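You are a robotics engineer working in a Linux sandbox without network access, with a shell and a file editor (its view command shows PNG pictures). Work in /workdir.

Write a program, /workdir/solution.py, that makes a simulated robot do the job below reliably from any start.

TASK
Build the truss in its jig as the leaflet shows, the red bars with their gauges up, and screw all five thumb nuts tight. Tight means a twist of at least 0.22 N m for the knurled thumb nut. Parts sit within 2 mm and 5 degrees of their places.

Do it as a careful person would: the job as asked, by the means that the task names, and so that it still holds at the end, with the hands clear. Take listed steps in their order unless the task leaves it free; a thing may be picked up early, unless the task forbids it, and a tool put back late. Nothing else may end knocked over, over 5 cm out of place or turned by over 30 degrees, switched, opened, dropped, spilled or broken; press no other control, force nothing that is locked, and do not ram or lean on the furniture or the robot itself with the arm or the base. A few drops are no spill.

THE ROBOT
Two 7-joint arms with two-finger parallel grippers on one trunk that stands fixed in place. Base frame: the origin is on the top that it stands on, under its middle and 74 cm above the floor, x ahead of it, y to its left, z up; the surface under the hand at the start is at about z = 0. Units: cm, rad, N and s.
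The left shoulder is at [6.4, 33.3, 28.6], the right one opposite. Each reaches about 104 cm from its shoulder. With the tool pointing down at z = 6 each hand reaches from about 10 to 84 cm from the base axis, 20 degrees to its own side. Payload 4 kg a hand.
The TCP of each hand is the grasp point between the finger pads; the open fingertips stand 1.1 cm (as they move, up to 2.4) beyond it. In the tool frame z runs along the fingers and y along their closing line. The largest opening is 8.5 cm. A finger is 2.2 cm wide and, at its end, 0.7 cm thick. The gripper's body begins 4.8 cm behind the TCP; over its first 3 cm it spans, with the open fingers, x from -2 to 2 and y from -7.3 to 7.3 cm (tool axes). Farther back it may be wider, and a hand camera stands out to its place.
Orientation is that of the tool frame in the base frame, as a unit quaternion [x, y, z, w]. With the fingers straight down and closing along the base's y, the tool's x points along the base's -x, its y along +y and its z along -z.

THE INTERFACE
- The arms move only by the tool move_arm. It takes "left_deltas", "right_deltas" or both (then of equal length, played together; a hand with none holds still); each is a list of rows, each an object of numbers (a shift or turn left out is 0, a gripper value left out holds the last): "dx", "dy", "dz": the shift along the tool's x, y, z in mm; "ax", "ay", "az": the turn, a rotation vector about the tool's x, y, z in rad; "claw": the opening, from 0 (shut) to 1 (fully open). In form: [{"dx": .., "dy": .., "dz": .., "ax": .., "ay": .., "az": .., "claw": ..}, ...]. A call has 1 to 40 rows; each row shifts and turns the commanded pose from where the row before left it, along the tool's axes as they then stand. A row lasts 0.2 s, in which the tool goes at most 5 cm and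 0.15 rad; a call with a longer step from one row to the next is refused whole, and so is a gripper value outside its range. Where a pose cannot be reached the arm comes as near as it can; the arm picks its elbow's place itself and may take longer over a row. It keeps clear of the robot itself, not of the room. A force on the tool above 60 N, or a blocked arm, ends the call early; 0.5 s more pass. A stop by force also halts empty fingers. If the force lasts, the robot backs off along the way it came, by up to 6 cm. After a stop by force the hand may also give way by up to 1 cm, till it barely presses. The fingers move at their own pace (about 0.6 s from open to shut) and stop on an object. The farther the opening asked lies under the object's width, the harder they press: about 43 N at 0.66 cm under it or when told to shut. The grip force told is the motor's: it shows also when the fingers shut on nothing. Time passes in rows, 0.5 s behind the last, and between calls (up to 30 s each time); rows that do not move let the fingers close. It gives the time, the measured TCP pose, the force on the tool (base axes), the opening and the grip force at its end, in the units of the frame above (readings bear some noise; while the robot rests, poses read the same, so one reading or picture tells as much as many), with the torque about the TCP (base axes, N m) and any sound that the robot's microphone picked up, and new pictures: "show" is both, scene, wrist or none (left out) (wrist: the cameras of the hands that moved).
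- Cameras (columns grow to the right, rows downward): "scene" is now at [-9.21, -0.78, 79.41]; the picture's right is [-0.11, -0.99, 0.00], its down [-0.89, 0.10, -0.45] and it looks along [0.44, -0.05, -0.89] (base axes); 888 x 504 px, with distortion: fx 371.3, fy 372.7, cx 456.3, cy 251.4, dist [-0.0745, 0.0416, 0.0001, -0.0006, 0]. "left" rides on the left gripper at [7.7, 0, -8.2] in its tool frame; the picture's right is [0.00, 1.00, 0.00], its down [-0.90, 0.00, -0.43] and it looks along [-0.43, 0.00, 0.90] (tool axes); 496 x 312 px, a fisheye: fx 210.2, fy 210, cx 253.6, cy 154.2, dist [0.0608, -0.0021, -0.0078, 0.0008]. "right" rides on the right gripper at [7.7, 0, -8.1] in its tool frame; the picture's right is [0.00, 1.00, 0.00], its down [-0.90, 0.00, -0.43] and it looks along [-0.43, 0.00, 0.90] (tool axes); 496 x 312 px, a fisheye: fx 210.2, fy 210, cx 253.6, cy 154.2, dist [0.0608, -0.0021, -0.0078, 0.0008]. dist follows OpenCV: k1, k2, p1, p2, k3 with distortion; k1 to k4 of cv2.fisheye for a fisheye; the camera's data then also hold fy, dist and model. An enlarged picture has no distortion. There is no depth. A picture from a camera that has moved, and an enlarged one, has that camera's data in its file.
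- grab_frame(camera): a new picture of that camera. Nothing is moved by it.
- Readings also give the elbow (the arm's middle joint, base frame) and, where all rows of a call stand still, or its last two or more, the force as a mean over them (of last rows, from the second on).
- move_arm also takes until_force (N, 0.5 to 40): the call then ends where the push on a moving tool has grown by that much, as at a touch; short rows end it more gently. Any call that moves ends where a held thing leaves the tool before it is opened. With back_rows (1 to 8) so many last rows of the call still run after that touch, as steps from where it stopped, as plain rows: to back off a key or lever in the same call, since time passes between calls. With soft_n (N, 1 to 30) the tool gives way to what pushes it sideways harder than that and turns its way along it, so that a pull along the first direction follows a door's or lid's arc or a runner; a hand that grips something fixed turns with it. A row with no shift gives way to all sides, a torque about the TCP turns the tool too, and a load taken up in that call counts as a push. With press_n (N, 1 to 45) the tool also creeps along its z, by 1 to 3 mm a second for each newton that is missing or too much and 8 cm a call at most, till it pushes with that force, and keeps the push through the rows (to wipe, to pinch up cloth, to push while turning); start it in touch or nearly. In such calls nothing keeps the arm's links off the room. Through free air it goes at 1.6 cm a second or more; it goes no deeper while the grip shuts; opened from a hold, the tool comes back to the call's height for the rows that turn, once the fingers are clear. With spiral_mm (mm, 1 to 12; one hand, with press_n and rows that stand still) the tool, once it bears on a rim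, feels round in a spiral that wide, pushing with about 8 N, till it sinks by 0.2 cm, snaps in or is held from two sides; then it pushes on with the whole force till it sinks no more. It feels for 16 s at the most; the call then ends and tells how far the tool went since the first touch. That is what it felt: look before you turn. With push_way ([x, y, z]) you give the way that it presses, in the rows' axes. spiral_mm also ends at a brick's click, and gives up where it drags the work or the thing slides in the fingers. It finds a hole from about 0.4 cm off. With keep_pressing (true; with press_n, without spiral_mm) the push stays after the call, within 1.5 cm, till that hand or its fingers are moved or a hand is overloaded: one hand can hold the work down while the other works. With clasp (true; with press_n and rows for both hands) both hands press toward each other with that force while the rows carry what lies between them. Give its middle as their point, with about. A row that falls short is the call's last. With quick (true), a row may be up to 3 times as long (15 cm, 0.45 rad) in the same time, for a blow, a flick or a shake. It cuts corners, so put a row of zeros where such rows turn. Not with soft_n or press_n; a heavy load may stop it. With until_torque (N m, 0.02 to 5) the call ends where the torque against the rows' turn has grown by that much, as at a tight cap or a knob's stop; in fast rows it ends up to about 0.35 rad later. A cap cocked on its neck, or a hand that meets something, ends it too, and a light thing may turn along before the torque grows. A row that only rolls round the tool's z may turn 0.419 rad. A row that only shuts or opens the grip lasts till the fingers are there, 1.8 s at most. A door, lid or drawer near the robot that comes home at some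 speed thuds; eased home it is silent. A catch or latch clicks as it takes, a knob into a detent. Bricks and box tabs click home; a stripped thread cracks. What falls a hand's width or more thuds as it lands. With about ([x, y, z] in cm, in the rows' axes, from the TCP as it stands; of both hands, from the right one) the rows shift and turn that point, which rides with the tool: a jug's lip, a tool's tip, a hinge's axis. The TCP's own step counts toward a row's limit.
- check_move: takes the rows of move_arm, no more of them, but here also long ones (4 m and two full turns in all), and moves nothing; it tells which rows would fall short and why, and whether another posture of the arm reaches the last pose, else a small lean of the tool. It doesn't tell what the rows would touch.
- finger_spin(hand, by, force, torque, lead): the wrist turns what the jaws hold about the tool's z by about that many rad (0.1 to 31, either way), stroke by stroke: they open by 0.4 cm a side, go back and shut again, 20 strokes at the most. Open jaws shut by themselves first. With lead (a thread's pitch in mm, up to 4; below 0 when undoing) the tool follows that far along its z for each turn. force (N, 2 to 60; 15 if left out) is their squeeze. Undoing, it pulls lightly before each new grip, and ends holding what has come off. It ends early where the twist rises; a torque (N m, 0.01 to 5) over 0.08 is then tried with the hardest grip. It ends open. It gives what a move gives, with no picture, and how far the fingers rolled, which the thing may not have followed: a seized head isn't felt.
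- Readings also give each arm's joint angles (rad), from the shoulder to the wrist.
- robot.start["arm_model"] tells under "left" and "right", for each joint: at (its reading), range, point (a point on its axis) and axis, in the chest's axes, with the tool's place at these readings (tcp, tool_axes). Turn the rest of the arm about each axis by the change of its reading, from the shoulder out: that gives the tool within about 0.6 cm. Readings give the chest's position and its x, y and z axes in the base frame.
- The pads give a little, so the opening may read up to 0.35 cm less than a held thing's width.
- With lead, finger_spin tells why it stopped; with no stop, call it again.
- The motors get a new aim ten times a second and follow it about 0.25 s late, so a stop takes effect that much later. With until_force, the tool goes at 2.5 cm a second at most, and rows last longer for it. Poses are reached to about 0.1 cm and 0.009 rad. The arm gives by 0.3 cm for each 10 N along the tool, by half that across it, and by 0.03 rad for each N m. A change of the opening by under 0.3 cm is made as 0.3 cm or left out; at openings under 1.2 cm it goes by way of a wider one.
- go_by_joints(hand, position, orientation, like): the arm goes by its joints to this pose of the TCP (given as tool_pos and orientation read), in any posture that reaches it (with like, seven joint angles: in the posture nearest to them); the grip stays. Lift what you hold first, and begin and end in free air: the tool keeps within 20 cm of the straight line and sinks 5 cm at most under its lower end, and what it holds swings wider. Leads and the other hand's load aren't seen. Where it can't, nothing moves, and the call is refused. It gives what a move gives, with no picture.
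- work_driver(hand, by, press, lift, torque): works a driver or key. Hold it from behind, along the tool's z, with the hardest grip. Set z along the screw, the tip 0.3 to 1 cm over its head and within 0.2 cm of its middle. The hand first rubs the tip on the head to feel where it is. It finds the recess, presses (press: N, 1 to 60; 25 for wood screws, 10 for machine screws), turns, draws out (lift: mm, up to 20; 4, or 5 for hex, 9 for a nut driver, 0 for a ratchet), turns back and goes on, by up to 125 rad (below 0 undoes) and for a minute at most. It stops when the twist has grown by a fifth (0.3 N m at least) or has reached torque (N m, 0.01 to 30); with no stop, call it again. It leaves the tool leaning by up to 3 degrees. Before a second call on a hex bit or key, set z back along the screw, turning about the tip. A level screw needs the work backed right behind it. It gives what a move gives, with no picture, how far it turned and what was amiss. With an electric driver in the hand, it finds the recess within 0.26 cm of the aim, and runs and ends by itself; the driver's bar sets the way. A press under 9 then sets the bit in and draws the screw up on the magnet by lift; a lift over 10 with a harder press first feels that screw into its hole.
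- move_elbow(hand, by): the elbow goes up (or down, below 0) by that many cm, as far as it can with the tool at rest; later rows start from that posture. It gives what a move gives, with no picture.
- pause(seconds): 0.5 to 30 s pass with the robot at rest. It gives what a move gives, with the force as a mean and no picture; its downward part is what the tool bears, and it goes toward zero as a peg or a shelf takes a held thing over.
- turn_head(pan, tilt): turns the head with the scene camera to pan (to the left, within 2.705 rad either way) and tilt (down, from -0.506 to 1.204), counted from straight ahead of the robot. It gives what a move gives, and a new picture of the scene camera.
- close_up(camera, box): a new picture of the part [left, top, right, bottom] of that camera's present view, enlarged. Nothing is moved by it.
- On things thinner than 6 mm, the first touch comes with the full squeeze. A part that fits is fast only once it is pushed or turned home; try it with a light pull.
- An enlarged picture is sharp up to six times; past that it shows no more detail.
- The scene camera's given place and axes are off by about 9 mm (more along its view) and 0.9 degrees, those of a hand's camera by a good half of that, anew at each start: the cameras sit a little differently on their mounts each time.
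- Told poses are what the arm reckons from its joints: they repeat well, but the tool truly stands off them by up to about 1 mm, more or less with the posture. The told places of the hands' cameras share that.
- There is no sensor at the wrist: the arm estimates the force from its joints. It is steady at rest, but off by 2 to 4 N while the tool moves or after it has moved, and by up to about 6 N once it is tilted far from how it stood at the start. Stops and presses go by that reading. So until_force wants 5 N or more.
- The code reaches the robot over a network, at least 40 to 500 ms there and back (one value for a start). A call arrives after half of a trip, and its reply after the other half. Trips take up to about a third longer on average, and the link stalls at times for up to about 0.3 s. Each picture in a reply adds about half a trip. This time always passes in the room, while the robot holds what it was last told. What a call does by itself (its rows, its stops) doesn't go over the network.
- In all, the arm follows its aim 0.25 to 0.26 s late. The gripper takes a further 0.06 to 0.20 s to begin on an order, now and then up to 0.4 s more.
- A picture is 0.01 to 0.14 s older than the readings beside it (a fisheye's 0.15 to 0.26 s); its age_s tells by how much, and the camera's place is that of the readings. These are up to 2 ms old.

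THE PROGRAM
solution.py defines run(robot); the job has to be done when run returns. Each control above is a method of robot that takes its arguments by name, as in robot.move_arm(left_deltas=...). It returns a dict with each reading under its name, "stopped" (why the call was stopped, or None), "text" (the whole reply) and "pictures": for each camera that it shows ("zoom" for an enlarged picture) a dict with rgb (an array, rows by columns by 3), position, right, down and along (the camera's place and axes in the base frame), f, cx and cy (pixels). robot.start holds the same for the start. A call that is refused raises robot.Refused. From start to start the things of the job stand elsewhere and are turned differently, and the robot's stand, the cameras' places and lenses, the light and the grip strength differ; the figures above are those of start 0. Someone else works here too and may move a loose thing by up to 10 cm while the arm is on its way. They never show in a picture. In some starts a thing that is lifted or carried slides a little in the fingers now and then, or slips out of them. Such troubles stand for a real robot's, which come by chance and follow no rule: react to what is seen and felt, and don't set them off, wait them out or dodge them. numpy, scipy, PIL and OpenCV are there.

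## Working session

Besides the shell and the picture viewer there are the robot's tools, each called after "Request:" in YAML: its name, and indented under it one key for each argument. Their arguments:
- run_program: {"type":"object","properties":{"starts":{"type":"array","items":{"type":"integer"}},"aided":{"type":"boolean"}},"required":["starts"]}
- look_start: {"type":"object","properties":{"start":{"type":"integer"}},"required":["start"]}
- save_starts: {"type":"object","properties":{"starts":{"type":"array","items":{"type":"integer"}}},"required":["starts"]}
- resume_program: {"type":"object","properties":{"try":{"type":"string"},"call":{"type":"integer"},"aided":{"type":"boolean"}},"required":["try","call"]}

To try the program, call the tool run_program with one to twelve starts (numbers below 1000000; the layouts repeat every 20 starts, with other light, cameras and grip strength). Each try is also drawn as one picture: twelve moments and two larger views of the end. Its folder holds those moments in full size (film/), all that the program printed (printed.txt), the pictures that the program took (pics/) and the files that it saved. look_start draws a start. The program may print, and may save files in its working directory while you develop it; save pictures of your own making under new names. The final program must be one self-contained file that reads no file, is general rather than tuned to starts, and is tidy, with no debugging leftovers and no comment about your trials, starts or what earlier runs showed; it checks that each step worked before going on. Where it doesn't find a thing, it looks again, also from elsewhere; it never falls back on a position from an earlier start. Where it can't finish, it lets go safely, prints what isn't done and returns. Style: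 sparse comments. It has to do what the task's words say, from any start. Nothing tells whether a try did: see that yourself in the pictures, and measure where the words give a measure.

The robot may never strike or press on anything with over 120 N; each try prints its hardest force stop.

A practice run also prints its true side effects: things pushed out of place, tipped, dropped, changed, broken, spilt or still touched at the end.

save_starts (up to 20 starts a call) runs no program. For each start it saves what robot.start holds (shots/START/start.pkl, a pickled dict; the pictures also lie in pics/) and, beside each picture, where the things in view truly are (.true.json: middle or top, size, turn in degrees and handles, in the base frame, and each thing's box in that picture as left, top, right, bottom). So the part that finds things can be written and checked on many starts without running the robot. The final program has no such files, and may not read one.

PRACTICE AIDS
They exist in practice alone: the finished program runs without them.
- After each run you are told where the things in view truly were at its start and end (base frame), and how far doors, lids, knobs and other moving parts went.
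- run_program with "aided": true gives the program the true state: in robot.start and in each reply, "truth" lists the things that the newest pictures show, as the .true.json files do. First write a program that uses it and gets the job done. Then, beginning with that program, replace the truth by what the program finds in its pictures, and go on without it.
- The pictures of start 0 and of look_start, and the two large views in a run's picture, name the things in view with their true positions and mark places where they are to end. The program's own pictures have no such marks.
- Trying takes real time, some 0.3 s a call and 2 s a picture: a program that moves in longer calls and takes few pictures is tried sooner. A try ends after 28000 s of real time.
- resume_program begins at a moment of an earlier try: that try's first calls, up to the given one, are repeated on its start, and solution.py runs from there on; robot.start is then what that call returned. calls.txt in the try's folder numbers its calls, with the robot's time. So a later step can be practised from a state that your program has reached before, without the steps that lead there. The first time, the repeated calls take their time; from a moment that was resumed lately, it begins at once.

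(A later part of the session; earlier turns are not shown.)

View /workdir/v/a.png

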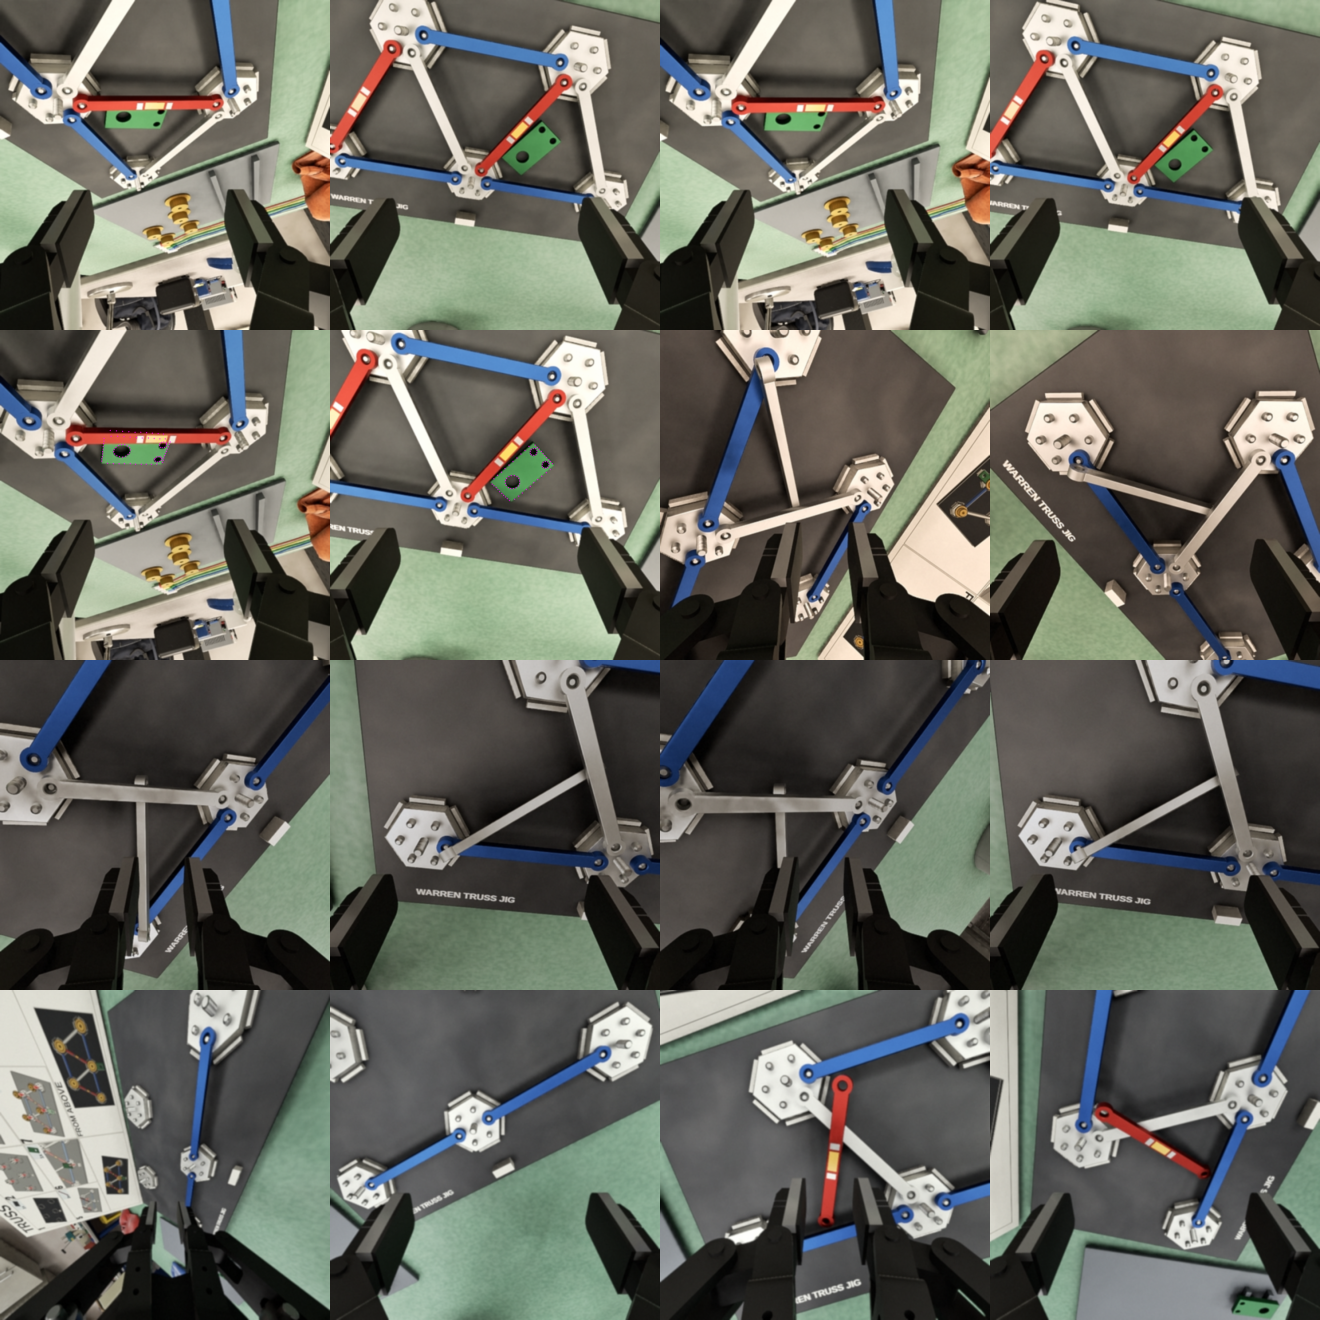

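```bash
cd /workdir && ls && ls dev && wc -l src/*.py && cat src/d_job.py
```

```text
__pycache__
dev
mont.py
pics
runs
shots
solution.py
src
start0
truthsum.py
v
__pycache__
base.py
cal6.pkl
collect.py
data.py
e.py
ed.py
geo.py
holds.py
ins.py
leaf.py
lib.py
m1.py
m2.py
m3.py
mk.sh
resume.py
spy.py
src_014
sum.sh
t.py
t1.py
t_aside.py
t_cal.py
t_cam.py
t_cand.py
t_col.py
t_find.py
t_hold.py
t_loc.py
t_look.py
t_meet.py
t_parts.py
t_pin.py
t_reg.py
t_res.py
t_sight.py
t_tum.py
x_ctl.py
x_drop.py
x_ins.py
x_nut.py
x_res.py
x_sab.py
  258 src/a_geom.py
  435 src/b_vision.py
  149 src/c_arm.py
  850 src/d_job.py
 1692 total


# ---------------------------------------------------------------- the job

CARRY = 9.0                 # height of the TCP over the work
PLAY = 1.6                  # how much wider than a part the fingers open
SNUG = 0.7                  # the same where room is short
LOOK = 5.5                  # how far above a grasp the hand takes its close look
PITCH = 0.1
TIGHT = 0.4                 # N m
JIG_VIEWS = [(-1.8, 0, 4.4, 22), (-0.9, 9, 3, 13), (0.0, 0, 9, 20), (0.9, -9, 3, 13), (1.8, 0, 1, 16)]   # roll, x, y, z


@dataclass(eq=False)
class Seat:
    kind: Kind
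    pose: np.ndarray        # in the jig's frame
    nodes: tuple = ()       # the plates that carry it
    filled: bool = False
    tight: bool = False
    checked: bool = False   # looked at once more before the nuts go on
    lift: float = 0.0       # how far a nut has yet to go down
    tries: int = 0

    @property
    def done(self):
        return self.tight if self.kind is NUT else self.filled


@dataclass(eq=False)
class Part:
    kind: Kind
    pose: np.ndarray
    support: float
    clutter: np.ndarray     # spots nearby that fingers should keep off
    sure: bool = False      # measured from two sides

    @property
    def doubtful(self):
        return self.support < 0.87 or tilt(self.pose) > 0.35


@dataclass(eq=False)
class Held:
    arm: Arm
    kind: Kind
    pose: np.ndarray        # in the tool's frame
    width: float
    bumped: bool = False


def leaflet():
    seats = [Seat(PLATE, shift(*node, BOARD_TOP)) for node in NODES]
    for kind, pairs in ((CHORD, [(0, 1), (1, 2), (3, 4)]), (PLAIN, [(3, 1), (4, 2)]), (GAUGED, [(0, 3), (1, 4)])):
        for a, b in pairs:
            dx, dy = NODES[b] - NODES[a]
            seats.append(Seat(kind, shift(*(NODES[a] + NODES[b]) / 2, PLATE_TOP) @ turn(z=np.arctan2(dy, dx)), (a, b)))
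    seats.append(Seat(HANGER, shift(0, -3.27, PLATE_TOP) @ turn(z=PI / 2), (1,)))
    return seats + [Seat(NUT, shift(*node, BAR_TOP), (i,)) for i, node in enumerate(NODES)]


def spare_spots(kind):
    x, y = (8.5, -4.9) if kind in BARS else (13.6, 11.6)
    return [Seat(kind, shift(side * x, y, BOARD_TOP) @ turn(z=angle))
            for side in (1, -1) for angle in (np.arange(6) * PI / 3 if kind is HANGER else [0.0])]


def seen_part(view, kind, fit):
    spots = np.vstack([ring(radius, 24, *fit.pose[:2, 3]) for radius in (2.9, 3.6, 4.3)])
    spots = np.c_[spots, np.full(len(spots), fit.pose[2, 3] + 0.7)]
    red, green, blue = np.log(sample(view.rgb, view.project(spots)) + 20).T
    cloth = (np.maximum(red, blue) - green > 0.25) & (sample(view.clear, view.project(spots)) > 0)
    return Part(kind, fit.pose, fit.support, spots[cloth])


def near(parts, part):
    return [other for other in parts if other.kind is part.kind and apart(other.pose, part.pose) < 1.5]


def misfit(kind, pose, target):
    """How far any point of the part's outline is from its place: sideways, and in height."""
    offsets = apply(kind.like(pose, target), prism(kind.outline, 0, 0)) - apply(target, prism(kind.outline, 0, 0))
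    return norm(offsets[:, :2]).max(), np.abs(offsets[:, 2]).max()


def cheapest(options):
    """The options of finite cost, best first, without their costs."""
    return [option[1:] for option in sorted(options, key=lambda option: option[0]) if option[0] < np.inf]


def crowding(obstacles, tool, width, play):
    """How near the open fingers would come to other things, or how far into them."""
    points = apply(inv(tool), obstacles)
    points = np.abs(points[points[:, 2] < fingertip(width), :2])
    outside = points[points[:, 1] > width / 2] - (1.1, (width + play) / 2 + 0.8)
    return (0.6 - norm(np.maximum(outside, 0)) - np.minimum(outside.max(1), 0)).max(initial=0.0)


class Job:
    def __init__(self, robot):
        self.robot = robot
        self.arms = [Arm(robot, "left"), Arm(robot, "right")]
        self.seats = leaflet()
        self.loose = []
        self.duds = []          # sightings that came to nothing
        self.misses = []        # poses of the fingertips at which a grasp failed
        self.jig = None
        self.back = 0.0         # the leaflet's foot stands behind this x
        self.lens = robot.start["pictures"]["scene"]
        self.scene_correction = np.eye(4)
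        self.held = None

    # ------------------------------------------------------------ planning

    def strain(self, arm, tool):
        """How ill a tool pose suits the arm and the room; infinite where it cannot be."""
        stretch = arm.stretch(tool)
        if not 24.9 < stretch < 71.5:
            return np.inf
        corners = apply(tool, HAND_CORNERS)
        room = min(corners[:, 2].min() - 4.0, norm(corners[:, :2] - (1, 0)).min() - 5.0,
                   (0.87 * (self.back - corners[:, 0]) + 0.5 * corners[:, 2] + 99 * (corners[:, 2] > 29)).min(),
                   *(norm(corners[:, :2] - other.shoulder[:2]).min() - 6.0 for other in self.arms))
        roll, sideways, inward = arm.polar(tool)[3:]
        if room < 0 or abs(roll) > 2.7:
            return np.inf
        excess = np.maximum([2 - room, 27 - stretch, stretch - 62, abs(roll) - 2.0, inward], 0)
        return excess @ (0.4, 0.15, 0.06, 1.0, 1.5) + 0.06 * abs(roll) + 0.5 * abs(sideways)

    def hover(self, goal, seat):
        """From here the camera sees both what the hand holds and where it belongs."""
        ahead = goal[:2, 0] / norm(goal[:2, 0])
        lead = max(((self.jig @ self.seats[node].pose - goal)[:2, 3] @ ahead for node in seat.nodes), default=0.0)
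        return shift(*min(lead - 2.5, -0.5) * ahead, max(CARRY - goal[2, 3], 3.0)) @ goal

    def placings(self, arm, seat, hold):
        """The part's poses at the seat, best first, each with its cost."""
        options = []
        for k in range(seat.kind.symmetry):
            place = self.jig @ seat.pose @ turn(z=2 * PI * k / seat.kind.symmetry)
            goal = place @ inv(hold)
            tools = [goal, self.hover(goal, seat)]
            if seat.kind is NUT and seat.nodes:
                tools += [place @ turn(z=-angle) @ inv(hold) for angle in (0.8, 1.6, 2.4)]
            options.append((2 * np.mean([self.strain(arm, tool) for tool in tools]), place))
        return sorted(options, key=lambda option: option[0])

    def obstacles(self, part):
        """Points on the things round the part."""
        things = [(other.kind, other.pose) for other in self.loose if other is not part]
        things += [(seat.kind, self.jig @ seat.pose) for seat in self.seats if seat.filled] + [(JIG, self.jig)]
        points = np.vstack([apply(pose, np.vstack([kind.edges[:, :3], *kind.solids])) for kind, pose in things])
        return np.vstack([points[norm(points - part.pose[:3, 3]) < 8], part.clutter])

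    def pickings(self, part, seat):
        """Ways to take the part, best first; the best let it go straight to the seat."""
        options, obstacles = [], self.obstacles(part)
        for arm, grasp in product(self.arms, [*grasps(part.kind), *underhand_grasps(part.kind)]):
            tool = part.pose @ grasp.pose
            slant = PI - tilt(tool)
            if slant > 0.8:
                continue
            cost = grasp.cost + self.strain(arm, tool) + self.strain(arm, shift(z=LOOK) @ tool)
            if cost < np.inf:
                cost += sum(5 * crowding(obstacles, tool, grasp.width, play) for play in (PLAY, SNUG))
                cost += (5 if grasp.underhand else 1.5) * abs(tool[2, 1])
                cost += self.placings(arm, seat, inv(grasp.pose))[0][0] if grasp.direct else 1.0 + 2 * slant ** 2
                tips = tool @ shift(z=fingertip(grasp.width))
                cost += 3 * sum(apart(miss, tips) < 0.8 and abs(miss[:3, 1] @ tips[:3, 1]) > 0.9 for miss in self.misses)
                options.append((cost + 0.004 * apart(arm.aim, tool) + 0.03 * askew(arm.aim, tool), arm, grasp))
        log('  options', len(options), [(round(c, 2), a.name, round(PI - tilt(g.pose), 2), round(g.cost, 2)) for c, a, g in sorted(options, key=lambda o: o[0])[:3]])  #DEV
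        return cheapest(options)

    def way(self, arm, goal, then=(), height=CARRY):
        """A clear path to the goal from which the arm can go on through the further poses, or None."""
        for other in self.arms:
            if other is not arm:
                self.park(other)
        middle = arm.from_polar(40.0, -0.9 * arm.side, 12.0, 0.0)
        for _ in range(2):
            for goals, level in (([goal], height), ([goal], height + 7), ([middle, goal], height)):
                path = arm.route(goals, level)
                if all(self.clear_of_leaflet(pose) for pose in path[1:-1]) and arm.can_follow(path + list(then)):
                    return path
            log('  no way', arm.name, goal[:3, 3], arm.polar(goal))  #DEV
            if not self.straighten(arm):
                break
        return None

    def clear_of_leaflet(self, tool):
        x, _, z = apply(tool, HAND_CORNERS).T
        return ((x < self.back + 0.577 * z) | (z > 29)).all()

    def park(self, arm):
        home = arm.home()
        if apart(arm.aim, home) > 3 and arm.follow(arm.route([home], 16.0)):
            arm.unwind()
            arm.follow(arm.route([home], 16.0))

    def straighten(self, arm):
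        """Unwinds the arm if its elbow has swung far aside; tells whether it had."""
        joints = arm.reading("joint angles")
        twisted = abs(joints[2]) > 1.3 or abs(joints[4]) > 1.3
        if twisted:
            log('  straighten', joints)  #DEV
            arm.unwind()
        return twisted

    # ------------------------------------------------------------ finding

    def scene_view(self, offset, width):
        box = np.array([offset - width / 2, 0.04 - 0.28 * width, offset + width / 2, 0.04 + 0.28 * width])
        box = box * self.lens["f"] + [self.lens["cx"], self.lens["cy"]] * 2
        picture = self.robot.close_up(camera="scene", box=box.round().astype(int).tolist())["pictures"]["zoom"]
        view = View(picture, self.scene_correction)
        keep(view, None)  #DEV
        return view

    def set_jig(self, pose):
        self.jig = shift(*pose[:2, 3]) @ turn(z=heading(pose))
        self.back = max(self.back, solids_at(JIG, self.jig)[0][:, 0].max() + 0.5)

    def overlook(self, arm, roll, x=0.0, y=4.4, height=20.0):
        spot = apply(self.jig, [x, y, height])
        bearing = np.arctan2(*(spot - arm.shoulder)[1::-1])
        goal = shift(*spot) @ turn(z=bearing + roll) @ shift(x=-3.5) @ DOWN
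        radius, *rest = arm.polar(goal)
        path = self.way(arm, arm.from_polar(np.clip(radius, 26, 62), *rest))
        if path is None:
            return None
        arm.go(path, gap=None if self.held else OPENING, rest=2)
        return arm.look(WIDE_BOX)

    def spot_jig(self):
        for width in (1.1, 0.75, 1.6):
            fit = find_jig(self.scene_view(0.0, width))
            if fit:
                return self.set_jig(fit.pose)
        for arm in self.arms:
            for view in self.sweep(arm):
                fit = find_jig(view)
                if fit:
                    return self.set_jig(fit.pose)
        raise Trouble("the jig is not to be seen")

    def calibrate_hand(self, arm):
        views, fits = [], []
        for roll, *spot in 3 * JIG_VIEWS:
            view = self.overlook(arm, roll * arm.side, *spot)
            fit = view and find_jig(view, self.jig)
            if not fit or fit.support < 0.7:
                continue
            if misfit(JIG, fit.pose, self.jig)[0] > 4.0:
                views, fits = [], []
            self.set_jig(fit.pose)
            views, fits = views[-4:] + [view], fits[-4:] + [fit]
            if len(views) == len(JIG_VIEWS):
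                correction, jig = calibrate(views, fits)
                checks = [fit_pose(view, JIG, jig, STEADY) for view in views]
                log('cal', arm.name, correction[:3, 3], rotvec(correction), jig[:2, 3], round(heading(jig), 4), [(round(c.support, 2), round(misfit(JIG, c.pose, jig)[0], 2)) for c in checks])  #DEV
                if all(check.support > 0.7 and misfit(JIG, check.pose, jig)[0] < 0.4 for check in checks):
                    arm.correction = correction
                    return self.set_jig(jig)
        raise Trouble(f"the {arm.name} hand's camera does not make out the jig")

    def prepare(self):
        for arm in self.arms:
            arm.unwind()
        self.robot.turn_head(pan=0.0, tilt=1.1)
        self.spot_jig()
        for arm in self.arms[::-1]:
            self.calibrate_hand(arm)
        self.park(self.arms[0])
        view = self.scene_view(-apply(self.jig, [0, 4.4, 0])[1] / 88, 0.7)
        fit = find_jig(view, self.jig)
        if fit and misfit(JIG, fit.pose, self.jig)[0] < 6:
            self.scene_correction = calibrate([view], [fit], self.jig)[0]
        log('scene cal', fit and fit.support, self.scene_correction[:3, 3])  #DEV
        self.survey(KINDS, tumbled=False)

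    def is_built_in(self, view, kind, pose):
        """Whether the line of sight leads to a part in its seat, however far off the part seems."""
        spine = [[x * (kind in BARS), 0, kind.face / 2] for x in (-5, 5)]
        rays = apply(pose, spine) - view.pose[:3, 3]
        for seat in self.seats:
            if seat.filled and seat.kind is kind:
                ends = apply(shift(z=seat.lift) @ self.jig @ seat.pose, spine) - view.pose[:3, 3]
                if any(norm(rays * way[:, 2:] / rays[:, 2:] - way).max() < 1.3 for way in (ends, ends[::-1])):
                    return True
        return False

    def on_jig(self, part):
        spot = (inv(self.jig) @ part.pose)[:2, 3]
        return (JIG.outline.min(0) < spot).all() and (spot < JIG.outline.max(0)).all()

    def under_truss(self, view):
        view.clear_below = view.without(self.built(self.seats[:5]))
        return view

    def loose_among(self, view, kind, fits):
        """The fits as parts, but for seated ones and for the leaflet's white margins."""
        parts = [seen_part(view, kind, fit) for fit in fits if fit and not self.is_built_in(view, kind, fit.pose)]
        return [part for part in parts if not (kind.colour == "white" and part.doubtful and part.pose[0, 3] > self.back)]

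    def loose_in(self, view, kind, rise=0.0, tumbled=True):
        return self.loose_among(view, kind, find_parts(self.under_truss(view), kind, rise, tumbled))

    def take_stock(self, view, kinds, tumbled=True):
< truncated lines 370-610 >
...= taker.route([place @ shift(z=LOOK) @ grasp.pose], 15.0)
            if giver.can_follow(offer):
                giver.go(offer, step=3.0, rest=2)
                if taker.can_follow(fetch + [place @ grasp.pose]):
                    break
        else:
            raise Trouble(f"the hands cannot meet to turn a {kind.name} over")
        taker.go(fetch, gap=grasp.width + PLAY, rest=2)
        starts = [place] + [place @ turn(*tip) for tip in ring(0.2, 4)]
        fit = best_fit(taker.look(), kind, place, starts, slack=(0.5, 0.5, 0.3, 0.03 if kind in BARS else 0.1, 0.1, 0.1))
        log('   offered', round(fit.support, 2), round(fit.seen, 2), (inv(place) @ fit.pose)[:3, 3], rotvec(inv(place) @ fit.pose), giver.reading('joint angles'), taker.reading('joint angles'))  #DEV
        if fit.support < 0.45:
            raise Trouble(f"the {kind.name} is not in the fingers as it was")
        self.held = self.close_on(taker, kind, kind.like(fit.pose, place), grasp)
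        giver.grip(giver.gap + PLAY)
        for arm in (giver, taker):
            arm.go([arm.aim @ shift(z=-5)], step=1.5)

    def lower(self, arm, goal, lead_in, force):
        """Lines up just over the goal and goes down till the part bears."""
        arm.go([shift(z=lead_in + 1.3) @ goal, shift(z=lead_in + 0.3) @ goal], step=0.5, rest=2, until_force=12)
        log('   pre', (arm.tool - goal)[:3, 3], rotvec(inv(goal) @ arm.tool))  #DEV
        arm.follow([shift(z=lead_in + 0.1) @ goal, shift(z=-0.025 * force) @ goal], step=0.13, until_force=force)
        log('   low', (arm.tool - goal)[:3, 3], rotvec(inv(goal) @ arm.tool), arm.reading('force'), arm.reading('joint angles'))  #DEV

    def let_go(self):
        arm = self.held.arm
        arm.grip(self.held.width + 1.1)
        self.held = None
        arm.follow([shift(z=2.2) @ arm.aim], step=1.2)

    def set_down(self):
        """Lays the held part on a spare spot of the jig, where it can be taken afresh."""
        arm, kind, upright = self.held.arm, self.held.kind, DOWN @ shift(z=-3)
        hold = self.held.pose if PI - tilt(self.held.pose) < 0.8 else upright
        options = []
        for spot in spare_spots(kind):
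            cost, place = self.placings(arm, spot, hold)[0]
            cost += min(9, *(self.placings(other, spot, upright)[0][0] for other in self.arms))
            cost += 20 * any(apart(part.pose, place) < 5.5 for part in self.loose) + 0.02 * apart(place, arm.aim)
            options.append((cost, place))
        for place, in cheapest(options):
            goal = place @ inv(hold)
            if path := self.way(arm, shift(z=2.5) @ goal, [goal]):
                arm.follow(path, step=3.0, rest=2)
                break
        if arm.gap < self.held.width - 0.5:
            raise Trouble(f"the {kind.name} has left the fingers")
        arm.follow([shift(z=2.0 - arm.aim[2, 3]) @ arm.aim], step=0.25, until_force=7)
        log('   set down', (arm.tool @ self.held.pose)[:3, 3], round(tilt(arm.tool @ self.held.pose), 2))  #DEV
        self.note_loose(kind, arm.tool @ self.held.pose)
        self.let_go()

    def bring_over(self, seat):
        """Takes the held part to just above the seat and sights both."""
        arm, kind = self.held.arm, self.held.kind
        for _ in range(3):
            hold = self.held.pose
            for cost, place in self.placings(arm, seat, hold)[:4]:
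                path = cost < np.inf and self.way(arm, self.hover(place @ inv(hold), seat), [place @ inv(hold)])
                if path:
                    break
            else:
                raise Trouble(f"the {kind.name} cannot be brought to its place in this grip")
            arm.go(path, step=3.0, rest=2)
            view = arm.look()
            hold = self.measure_hold(view)
            target = self.locate(view, seat, solids_at(kind, view.tool @ hold))
            if target is not None:
                return kind.like(target, place)
            self.refind_jig(arm)
        raise Trouble("the jig cannot be made out")

    def sight(self, view, seat):
        """The pose of the part in the seat, or None if it does not sit square there."""
        kind = seat.kind
        target = self.locate(view, seat, solids_at(kind, shift(z=seat.lift) @ self.jig @ seat.pose))
        if target is None:
            return None
        guess, cant = shift(z=seat.lift) @ target, 0.28 / kind.outline.max()
        perches = [shift(z=0.28) @ turn(*tip) for tip in ring(cant, 4)] + [shift(z=0.5), shift(z=-0.3)]
        fit = fit_expected(view, NESTED if kind is PLATE else kind, guess,
                           (0.15, 0.15, 0.3 if kind is NUT else 0.03, 0.003, 0.003, 0.03),
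                           (0.3, 0.3, 0.3, 0.02 if kind in BARS else 0.08, 0.08, 0.08),
                           [guess] + [guess @ perch for perch in perches])
        sideways, upward = misfit(kind, fit.pose, target)
        log('   sight', round(fit.support, 2), round(fit.seen, 2), round(sideways, 2), round(upward, 2), (fit.pose - target)[:3, 3], round(tilt(fit.pose), 3), 'free', round(fit.other.support, 2), round(misfit(kind, fit.other.pose, target)[1], 2), 'of', self.seats.index(seat))  #DEV
        square = tilt(fit.pose) < 0.15 if kind is NUT else upward < 0.3
        if fit.support < 0.55 or sideways > 0.28 or not square or not has_colour(view, kind, fit.pose, 0.0):
            return None
        if kind is NUT:
            seat.lift = (fit.pose - target)[2, 3]
        return levelled(fit.pose)

    def lookouts(self, seat):
        """Hand poses that see the seat from different sides, the handiest first."""
        options, chosen = [], []
        for arm, grasp in product(self.arms, [grasp for grasp in grasps(seat.kind) if grasp.direct]):
            goal = shift(z=seat.lift) @ self.jig @ seat.pose @ grasp.pose
            tool = self.hover(goal, seat)
            cost = self.strain(arm, goal) + self.strain(arm, tool) + grasp.cost
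            options.append((cost + 0.03 * apart(arm.aim, tool) + 0.5 * askew(arm.aim, tool), arm, tool))
        for arm, tool in cheapest(options):
            if all(arm is not other or askew(pose, tool) > 0.9 for other, pose in chosen):
                chosen.append((arm, tool))
        return chosen[:3]

    def inspect(self, seat):
        """The arm that sees the part sit in the seat, and the part's pose; None if no view shows that."""
        for arm, tool in self.lookouts(seat):
            self.straighten(arm)
            if path := self.way(arm, tool):
                arm.go(path, gap=0.8 * OPENING, rest=2)
                pose = self.sight(arm.look(), seat)
                if pose is not None:
                    return arm, pose
        return None

    def confirm(self, seat):
        """Notes the seat as filled if it is, and else the part there as loose."""
        sighting = self.inspect(seat)
        seat.filled = sighting is not None
        if not seat.filled:
            log('TROUBLE not seated', self.seats.index(seat))  #DEV
            self.note_loose(seat.kind, shift(z=seat.lift) @ self.jig @ seat.pose)
        return sighting

    def note_loose(self, kind, pose):
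        self.loose.append(Part(kind, pose, 1.0, np.zeros((0, 3))))

    def insert(self, seat):
        arm, kind = self.held.arm, self.held.kind
        # The fingertips may bear before the part does, so at last it is let drop the rest of the way.
        for nudge, allowed in ((0.0, 0.28), (0.0, 0.28), (0.12, 0.28), (-0.12, 0.28), (0.0, 0.7)):
            target = self.bring_over(seat)
            goal = target @ inv(self.held.pose) @ shift(x=nudge)
            self.lower(arm, goal, 0.56, 20)
            self.held.bumped = True
            height = arm.tool[2, 3] - goal[2, 3]
            if 0.2 < height < 0.45:
                view = arm.look()
                height = misfit(kind, view.tool @ self.measure_hold(view), target)[1]
            log('   height', round(height, 2))  #DEV
            if height < allowed:
                break
            arm.go([shift(z=2.0) @ arm.aim], step=0.5)
        else:
            raise Trouble(f"the {kind.name} does not go in")
        arm.follow([shift(z=arm.tool[2, 3] + 0.05 - arm.aim[2, 3]) @ arm.aim])
        self.let_go()
        self.confirm(seat)

    def start_nut(self, seat):
        """Sets the nut on its stud and gives it half a turn. It may catch at once, so it is never lifted again."""
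        target = self.bring_over(seat)
        arm, hold = self.held.arm, self.held.pose
        if PI - tilt(hold) > 0.075:
            return self.set_down()
        self.lower(arm, target @ inv(hold), STUD_TOP - BAR_TOP, 10)
        seat.filled, seat.lift = True, (arm.tool @ hold - target)[2, 3] - 0.1
        log('   nut height', round(seat.lift + 0.1, 2))  #DEV
        turns = [target @ shift(z=seat.lift - 0.05 - PITCH * angle / (2 * PI)) @ turn(z=-angle) @ inv(hold)
                 for angle in np.arange(1, 23) * 0.14]
        arm.follow(list(takewhile(lambda tool: self.strain(arm, tool) < np.inf, turns)) or turns[:1], until_torque=0.25)
        log('   started', (arm.tool @ hold - target)[:3, 3], arm.reading('force'))  #DEV
        self.let_go()

    def spin(self, arm, nut):
        """Turns the nut on for a spell; tells whether the twist rose to tight."""
        bearing = np.arctan2(*(nut[:3, 3] - arm.shoulder)[1::-1])
        for roll in (1.5, 1.0, 2.0, 0.5, 0.0, -1.0):
            tool = shift(*nut[:3, 3]) @ shift(z=0.65 + fingertip(NUT.width)) @ turn(z=bearing + roll) @ DOWN
            if path := self.strain(arm, tool) < np.inf and self.way(arm, shift(z=2.2) @ tool, [tool], 0.0):
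                break
        else:
            raise Trouble("the hand cannot come over a nut")
        arm.go(path, gap=4.0, rest=2)
        if arm.follow([tool], step=0.45, until_force=10):
            raise Trouble("the fingers met something beside a nut")
        arm.note(self.robot.finger_spin(hand=arm.name, by=5 * PI, force=20, torque=TIGHT, lead=10 * PITCH))
        tight = "torque asked" in arm.reply["text"]
        log('   spin', arm.name, arm.reply['stopped'], arm.reply.get('fingers rolled'), arm.reply.get('strokes'), (arm.tool - tool)[:3, 3], 'roll', roll, round(arm.polar(arm.tool)[3], 2), arm.reading('joint angles'))  #DEV
        arm.aim = arm.tool
        arm.grip(4.2)
        arm.follow([shift(z=2.2) @ arm.aim], step=1.2)
        return tight

    def screw_home(self, seat):
        twisted = False
        for _ in range(6):
            sighting = self.confirm(seat)
            seat.tight = seat.filled and twisted and seat.lift < 0.2
            if seat.tight or not seat.filled:
                return
            twisted = self.spin(*sighting)
        raise Trouble("a nut does not come tight")

    def fill(self, seat):
        kind = seat.kind
        arm, part, grasp = self.reach_for(seat)
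        for other in self.seats:
            off = apart(part.pose, self.jig @ other.pose)
            if other.kind is not kind or other.filled or off > 0.8:
                continue
            if kind is NUT and off < 0.4 and tilt(part.pose) < 0.15:
                other.filled, other.lift = True, part.pose[2, 3] - BAR_TOP
                self.spin(arm, part.pose)
            elif kind is not NUT:
                other.filled = self.sight(arm.look(), other) is not None
            if other.filled:
                return
        self.take(arm, part, grasp)
        sabotage(self, seat, grasp)  #DEV
        rolled = kind in BARS and (arm.gap < 0.74) != (grasp.width < 0.74)
        if grasp.underhand and not rolled:
            self.hand_over()
        if rolled or not grasp.direct:
            self.set_down()
        elif kind is NUT:
            self.start_nut(seat)
        else:
            self.insert(seat)

    def advance(self, seat):
        unchecked = [other for other in self.seats if other.kind in (*BARS, HANGER) and not other.checked]
        if seat.kind is NUT and unchecked:
            for other in unchecked:
                other.checked = bool(self.confirm(other))
        elif seat.filled:
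            self.screw_home(seat)
        else:
            self.fill(seat)

    def stand_back(self):
        """Takes the empty hands off the work and puts down what is held."""
        if self.held and self.held.arm.gap < self.held.width - 0.5:
            self.held = None
        for arm in self.arms:
            if arm is not (self.held and self.held.arm) and (arm.aim[2, 3] < CARRY - 1 or PI - tilt(arm.aim) > 0.7):
                arm.grip(max(arm.gap + 0.8, 2.0))
                arm.follow([arm.aim @ shift(z=-4.5)], step=1.2)
        if self.held:
            self.set_down()

    def recover(self, seat):
        """Takes the hands off and looks afresh; a part that has left the fingers is sought on the jig above all."""
        kind, arm = seat.kind, self.held and self.held.arm
        spot = arm and arm.aim
        self.stand_back()
        if not arm:
            return self.survey([kind])
        views = list(self.view_from(arm, shift(z=17.0 - spot[2, 3]) @ spot @ shift(x=-2.5)))
        if not seat.filled and apart(spot, self.jig @ seat.pose) < 4:
            seat.filled = self.inspect(seat) is not None
        self.survey([kind])
        wanted = sum(other.kind is kind and not other.filled for other in self.seats)
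        for view in chain(views, self.jig_views(arm)):
            self.take_stock(view, [kind])
            if sum(part.kind is kind and part.support > 0.8 for part in self.loose) >= wanted:
                break

    def build(self):
        self.prepare()
        upset = False
        while seat := next((seat for seat in self.seats if not seat.done), None):
            seat.tries += 1
            if seat.tries > 12:
                raise Trouble(f"a {seat.kind.name} could not be fitted")
            try:
                if upset:
                    self.recover(seat)
                log('seat', self.seats.index(seat), seat.kind.name)  #DEV
                dump(self)  #DEV
                self.advance(seat)
                upset = False
            except (Trouble, self.robot.Refused) as trouble:
                print(f"Trying again: {trouble}.")
                log('TROUBLE', trouble)  #DEV
                upset = True

    def report(self):
        missing = Counter(f"{seat.kind.name} not {'tight' if seat.filled else 'in its place'}"
                          for seat in self.seats if not seat.done)
        if missing:
            print("Not done: " + ", ".join(f"{count} x {what}" for what, count in missing.items()) + ".")
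        else:
            print("The truss is built and its five nuts are tight.")


def run(robot):
    robot = Spy(robot)  #DEV
    job = Job(robot)
    try:
        job.build()
    except (Trouble, robot.Refused) as trouble:
        print(f"Giving up: {trouble}.")
    finally:
        with suppress(Trouble):
            job.stand_back()
        for arm in job.arms:
            job.park(arm)
        job.report()
```

```bash
cd /workdir && sed -n 290,560p src/d_job.py
```

```text
        return False

    def on_jig(self, part):
        spot = (inv(self.jig) @ part.pose)[:2, 3]
        return (JIG.outline.min(0) < spot).all() and (spot < JIG.outline.max(0)).all()

    def under_truss(self, view):
        view.clear_below = view.without(self.built(self.seats[:5]))
        return view

    def loose_among(self, view, kind, fits):
        """The fits as parts, but for seated ones and for the leaflet's white margins."""
        parts = [seen_part(view, kind, fit) for fit in fits if fit and not self.is_built_in(view, kind, fit.pose)]
        return [part for part in parts if not (kind.colour == "white" and part.doubtful and part.pose[0, 3] > self.back)]

    def loose_in(self, view, kind, rise=0.0, tumbled=True):
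        return self.loose_among(view, kind, find_parts(self.under_truss(view), kind, rise, tumbled))

    def take_stock(self, view, kinds, tumbled=True):
        for kind in kinds:
            parts = [part for rise in (0.0, 2.0) for part in self.loose_in(view, kind, rise, tumbled)]
            for part in sorted(parts, key=lambda part: part.doubtful):
                if not near(self.loose, part) and len(near(self.duds, part)) < 2:
                    self.loose.append(part)
                    log('  found', kind.name, part.pose[:3, 3], round(tilt(part.pose), 2), round(part.support, 2))  #DEV
                    if not part.doubtful:
                        self.back = max(self.back, solids_at(kind, part.pose)[0][:, 0].max())

    def survey(self, kinds, tumbled=True):
        for arm in self.arms:
            self.park(arm)
        self.loose = [part for part in self.loose if part.kind not in kinds]
        for offset in (-0.32, 0.32):
            self.take_stock(self.scene_view(offset, 0.9), kinds, tumbled)

    def jig_views(self, arm):
        return (view for roll, x, y, _ in JIG_VIEWS[1:4] if (view := self.overlook(arm, roll, x, y, 18.0)))

    def view_from(self, arm, tool):
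        if path := self.way(arm, tool):
            arm.go(path, gap=OPENING, rest=2)
            yield arm.look(WIDE_BOX)

    def sweep(self, arm):
        """Hand camera views of the table round the arm's foot."""
        for radius, outward in ((42, -0.8), (29, -0.9), (29, -0.3), (40, 0.3), (29, 0.4), (29, 1.0)):
            yield from self.view_from(arm, arm.from_polar(radius, outward * arm.side, 21.0, 0.0))

    def next_part(self, kind):
        """A part of the kind: first any that lies on the jig, then the surest and nearest."""
        def of_kind():
            return [part for part in self.loose if part.kind is kind]

        def rank(part):
            return len(near(self.duds, part)), not self.on_jig(part), part.doubtful, apart(part.pose, self.jig)

        if not of_kind():
            self.survey([kind])
        for arm in self.arms if kind in (PLATE, HANGER) else self.arms[::-1]:
            views = chain(self.jig_views(arm), self.sweep(arm))
            while not of_kind() and (view := next(views, None)):
                self.take_stock(view, [kind])
        if not of_kind():
            self.duds = []
            raise Trouble(f"no {kind.name} is to be found")
        return min(of_kind(), key=rank)

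    def built(self, but=()):
        return [solid for seat in self.seats if seat.filled and seat not in but
                for solid in solids_at(seat.kind, self.jig @ seat.pose)]

    def locate(self, view, seat, hidden):
        """Where the seat is in this close view, going by the jig and by the plates that carry it."""
        def near_part(solids):
            clear = view.without(solids + hidden)
            clear[int(0.72 * len(clear)):] = 0
            return clear

        starts = [shift(x, y) @ self.jig for x, y in [(0, 0), *ring(0.25, 6)]]
        fit = best_fit(view, JIG, self.jig, starts, slack=STEADY, search=0.25, clear=near_part(self.built()),
                       frame=self.jig @ seat.pose)
        log('   jig', round(fit.support, 2), round(fit.seen, 2), (fit.pose @ seat.pose - self.jig @ seat.pose)[:3, 3], rotvec(inv(self.jig) @ fit.pose))  #DEV
        if fit.support < 0.55 or misfit(JIG, fit.pose, self.jig)[0] > 0.6:
            return None
        if fit.support > 0.8:
            self.set_jig(0.6 * self.jig + 0.4 * fit.pose)
        places = []
        for node in seat.nodes:
            nest = self.seats[node].pose
            plate = fit_pose(view, NESTED, fit.pose @ nest, (0.1, 0.1, 0.02, 0.003, 0.003, 0.03), 0.15,
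                             near_part(self.built(self.seats[:5])))
            log('   plate', node, round(plate.support, 2), round(plate.seen, 2), (inv(fit.pose @ nest) @ plate.pose)[:3, 3], round(heading(inv(fit.pose @ nest) @ plate.pose), 3))  #DEV
            places.append((plate.pose @ inv(nest) if plate.support > 0.65 and plate.seen > 0.4 else fit.pose) @ seat.pose)
        if len(places) < 2:
            return places[0] if places else fit.pose @ seat.pose
        a, b = (apply(inv(fit.pose) @ place, [x, 0, 0]) for place, x in zip(places, (-5, 5)))
        return fit.pose @ shift(*(a + b) / 2) @ turn(z=np.arctan2(b[1] - a[1], b[0] - a[0]))

    def refind_jig(self, arm):
        for roll in (0.0, 1.2, -1.2):
            view = self.overlook(arm, roll)
            fit = view and find_jig(view, self.jig)
            if fit:
                log('  jig again', fit.support, fit.pose[:3, 3] - self.jig[:3, 3])  #DEV
                return self.set_jig(fit.pose)
        raise Trouble("the jig is not where it was")

    def measure_hold(self, view):
        """Measures how the part sits in the fingers."""
        arm, kind, hold = self.held.arm, self.held.kind, self.held.pose
        guess = view.tool @ hold
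        frame = view.tool @ shift(z=hold[2, 3] - kind.face)
        slides = [shift(), shift(x=0.7), shift(x=-0.7), shift(z=0.5), *(turn(y=y) for y in (0.15, -0.15, 0.35, -0.35))]
        fit = fit_expected(view, kind, guess, (0.15, 0.1, 0.15, 0.005, 0.004, 0.02), (0.6, 0.1, 0.4, 0.01, 0.2, 0.02),
                           [frame @ slide @ inv(frame) @ guess for slide in slides],
                           0.02 if self.held.bumped else 0.08, frame=frame)
        log('   hold', round(fit.support, 2), round(fit.seen, 2), (inv(view.tool) @ fit.pose - hold)[:3, 3], rotvec(inv(view.tool) @ fit.pose @ inv(hold)), 'gap', arm.gap, 'free', round(fit.other.support, 2), rotvec(inv(view.tool) @ fit.other.pose @ inv(hold))[1].round(3))  #DEV
        if fit.support < 0.5 or arm.gap < kind.width - 0.5:
            raise Trouble(f"the {kind.name} is not in the fingers as it was")
        self.held.pose = inv(view.tool) @ kind.like(fit.pose, guess)
        return self.held.pose

    # ------------------------------------------------------------ handling

    def approach(self, part, seat):
        for arm, grasp in self.pickings(part, seat)[:8]:
            self.straighten(arm)
            if path := self.way(arm, shift(z=LOOK) @ part.pose @ grasp.pose, [part.pose @ grasp.pose]):
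                arm.go(path, gap=grasp.width + PLAY, rest=2)
                return arm, grasp
        self.duds.append(part)
        raise Trouble(f"a {part.kind.name} lies out of reach")

    def look_again(self, arm, part):
        """Finds the part anew from close by, or the nearest of its kind."""
        kind = part.kind
        self.loose.remove(part)
        view = self.under_truss(arm.look())
        parts = self.loose_among(view, kind, [fit_loose(view, kind, part.pose)])
        if not parts or parts[0].support < 0.88:
            parts += self.loose_in(view, kind, max(part.pose[2, 3] - 1.6, 0.0))
        if not parts:
            view = arm.look(WIDE_BOX)
            parts = self.loose_in(view, kind)
        if not parts:
            self.duds.append(part)
            raise Trouble(f"a {kind.name} is not where it was seen")
        found = min(parts, key=lambda found: apart(found.pose, part.pose) - 20 * found.support)
        found.pose = kind.like(found.pose, part.pose)
        log('   look', round(found.support, 2), found.pose[:3, 3], (found.pose - part.pose)[:3, 3], rotvec(inv(part.pose) @ found.pose), round(tilt(found.pose), 3))  #DEV
        if found.doubtful and apart(found.pose, part.pose) < 3:
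            found = self.look_aside(arm, view, found)
        if tilt(found.pose) < 0.045:
            found.pose = fit_pose(view, kind, levelled(found.pose), (0.3, 0.3, 0.3, 0.002, 0.002, 0.05), 0.12).pose
            log('   level', found.pose[:3, 3])  #DEV
        self.loose = [other for other in self.loose if not near([other], found)] + [found]
        return found

    def look_aside(self, arm, view, part):
        """Fits the part to the view and to a second one from another side."""
        tools = [shift(*part.pose[:3, 3]) @ shift(z=LOOK + 3.5) @ turn(z=heading(arm.aim @ DOWN) + roll) @ DOWN @ turn(y=lean)
                 for roll in (1.0, -1.0) for lean in (0.0, 0.3, -0.3)]
        for tool, in cheapest((self.strain(arm, tool) + PI - tilt(tool), tool) for tool in tools):
            if path := self.way(arm, tool):
                arm.go(path, gap=OPENING, rest=2)
                fit = fit_loose(view, part.kind, part.pose, beside=self.under_truss(arm.look()))
                log('   aside', fit and (round(fit.support, 2), fit.pose[:3, 3], round(tilt(fit.pose), 2)))  #DEV
                if not fit:
                    self.duds.append(part)
                    raise Trouble(f"a {part.kind.name} does not show from another side")
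                return replace(part, pose=fit.pose, sure=True)
        return part

    def reach_for(self, seat):
        """Brings an open hand over a part for the seat."""
        part = self.next_part(seat.kind)
        for _ in range(5):
            arm, grasp = self.approach(part, seat)
            if part.sure:
                return arm, part, grasp
            planned, part = part.pose @ grasp.pose, self.look_again(arm, part)
            goal = part.pose @ grasp.pose
            if not part.sure and apart(goal, planned) < 2 and askew(planned, goal) < 0.2 and arm.stretch(goal) > 24.6:
                return arm, part, grasp
        raise Trouble(f"a {seat.kind.name} does not keep its place")

    def close_on(self, arm, kind, pose, grasp):
        goal = pose @ grasp.pose
        arm.go([goal @ shift(z=-3.2) if grasp.underhand else pose @ shift(z=2.8) @ grasp.pose])
        if arm.follow([goal], step=0.45, until_force=9):
            if norm((arm.tool - goal)[:3, 3]) > 0.42:
                raise Trouble(f"the fingers met something beside a {kind.name}")
            arm.follow([arm.aim @ shift(z=-0.12)])
        arm.grip(grasp.width - 0.9)
        log('  grip', arm.name, arm.gap, arm.reading('gripper_force'), (inv(goal) @ arm.tool)[:3, 3], arm.reading('force'), arm.reading('joint angles'))  #DEV
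        if not -0.45 < arm.gap - grasp.width < 0.3:
            raise Trouble(f"the fingers did not close on a {kind.name}")
        return Held(arm, kind, inv(arm.aim) @ pose, grasp.width)

    def way_out(self, part):
        """The least level shift that frees the part from under those in their seats."""
        points = apply(part.pose, np.vstack([part.kind.edges[:, :3], *part.kind.solids]))

        def covers(seat, offset):
            local = apply(inv(self.jig @ seat.pose) @ shift(*offset), points)
            inside = (np.abs(local[:, :2]) < seat.kind.outline.max(0) + 0.2).all(1)
            inside &= norm(local[:, :2]) < norm(seat.kind.outline).max() + 0.2
            return seat.filled and (inside & (local[:, 2] < seat.kind.face / 2)).any()

        if any(covers(seat, (0, 0)) for seat in self.seats if seat.kind is not PLATE):
            for offset in np.vstack([ring(radius, 24) for radius in 0.3 * 1.3 ** np.arange(13)]):
                if not any(covers(seat, offset) for seat in self.seats):
                    return shift(*offset, 0.1)
        return None

    def take(self, arm, part, grasp):
        tool = part.pose @ grasp.pose
        if crowding(self.obstacles(part), tool, grasp.width, PLAY) > 0.45:
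            log('   snug')  #DEV
            arm.grip(grasp.width + SNUG)
        self.loose.remove(part)
        try:
            self.held = self.close_on(arm, part.kind, part.pose, grasp)
        except Trouble:
            self.duds += [part] * (part.support < 0.87)
            self.misses.append(tool @ shift(z=fingertip(grasp.width)))
            raise
        if (offset := self.way_out(part)) is not None:
            log('   way out', offset[:3, 3])  #DEV
            arm.follow([offset @ arm.aim], step=0.4, until_force=9)

    def meetings(self, taker):
        """Poses for the held part in mid-air, each with the other hand's grasp from its top, best first."""
        giver, kind, hold = self.held.arm, self.held.kind, self.held.pose
        given, options = inv(hold), []
        for grasp in grasps(kind):
            taken = grasp.pose
            clear = abs(given[0, 3] - taken[0, 3]) > 4.1 if kind in BARS else abs(given[:3, 1] @ taken[:3, 1]) < 0.3
            if not clear or PI - tilt(taken) > 0.01:
                continue
            half = np.arccos(np.clip(given[:3, 2] @ taken[:3, 2], -1, 1)) / 2
            facing = [(0, -arm.side * np.sin(half), -np.cos(half)) for arm in (giver, taker)]
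            pose = np.eye(4)
            pose[:3, :3] = Rotation.align_vectors(facing + [(1, 0, 0)], [given[:3, 2], taken[:3, 2], given[:3, 0]],
                                                  [1, 1, 0.05])[0].as_matrix()
            for x, yaw, swing in product((34, 39), (0, -0.4, 0.4), (0, -0.5, 0.5)):
                place = shift(x, 0, 26 - 14 * np.cos(half)) @ turn(z=yaw) @ turn(y=swing) @ pose
                cost = self.strain(giver, place @ given) + self.strain(taker, place @ taken)
                cost += self.strain(taker, place @ shift(z=LOOK) @ taken) + grasp.cost + abs(yaw) + abs(swing)
                options.append((cost, place, grasp))
        return cheapest(options)

    def hand_over(self):
        """Passes a part that was taken from below to the other hand, which gets it right way up."""
        giver, kind = self.held.arm, self.held.kind
        taker = next(arm for arm in self.arms if arm is not giver)
        self.straighten(taker)
        for place, grasp in self.meetings(taker)[:12]:
            offer = giver.route([place @ inv(self.held.pose)], 15.0)
            fetch = taker.route([place @ shift(z=LOOK) @ grasp.pose], 15.0)
            if giver.can_follow(offer):
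                giver.go(offer, step=3.0, rest=2)
                if taker.can_follow(fetch + [place @ grasp.pose]):
                    break
        else:
            raise Trouble(f"the hands cannot meet to turn a {kind.name} over")
        taker.go(fetch, gap=grasp.width + PLAY, rest=2)
        starts = [place] + [place @ turn(*tip) for tip in ring(0.2, 4)]
        fit = best_fit(taker.look(), kind, place, starts, slack=(0.5, 0.5, 0.3, 0.03 if kind in BARS else 0.1, 0.1, 0.1))
        log('   offered', round(fit.support, 2), round(fit.seen, 2), (inv(place) @ fit.pose)[:3, 3], rotvec(inv(place) @ fit.pose), giver.reading('joint angles'), taker.reading('joint angles'))  #DEV
        if fit.support < 0.45:
```

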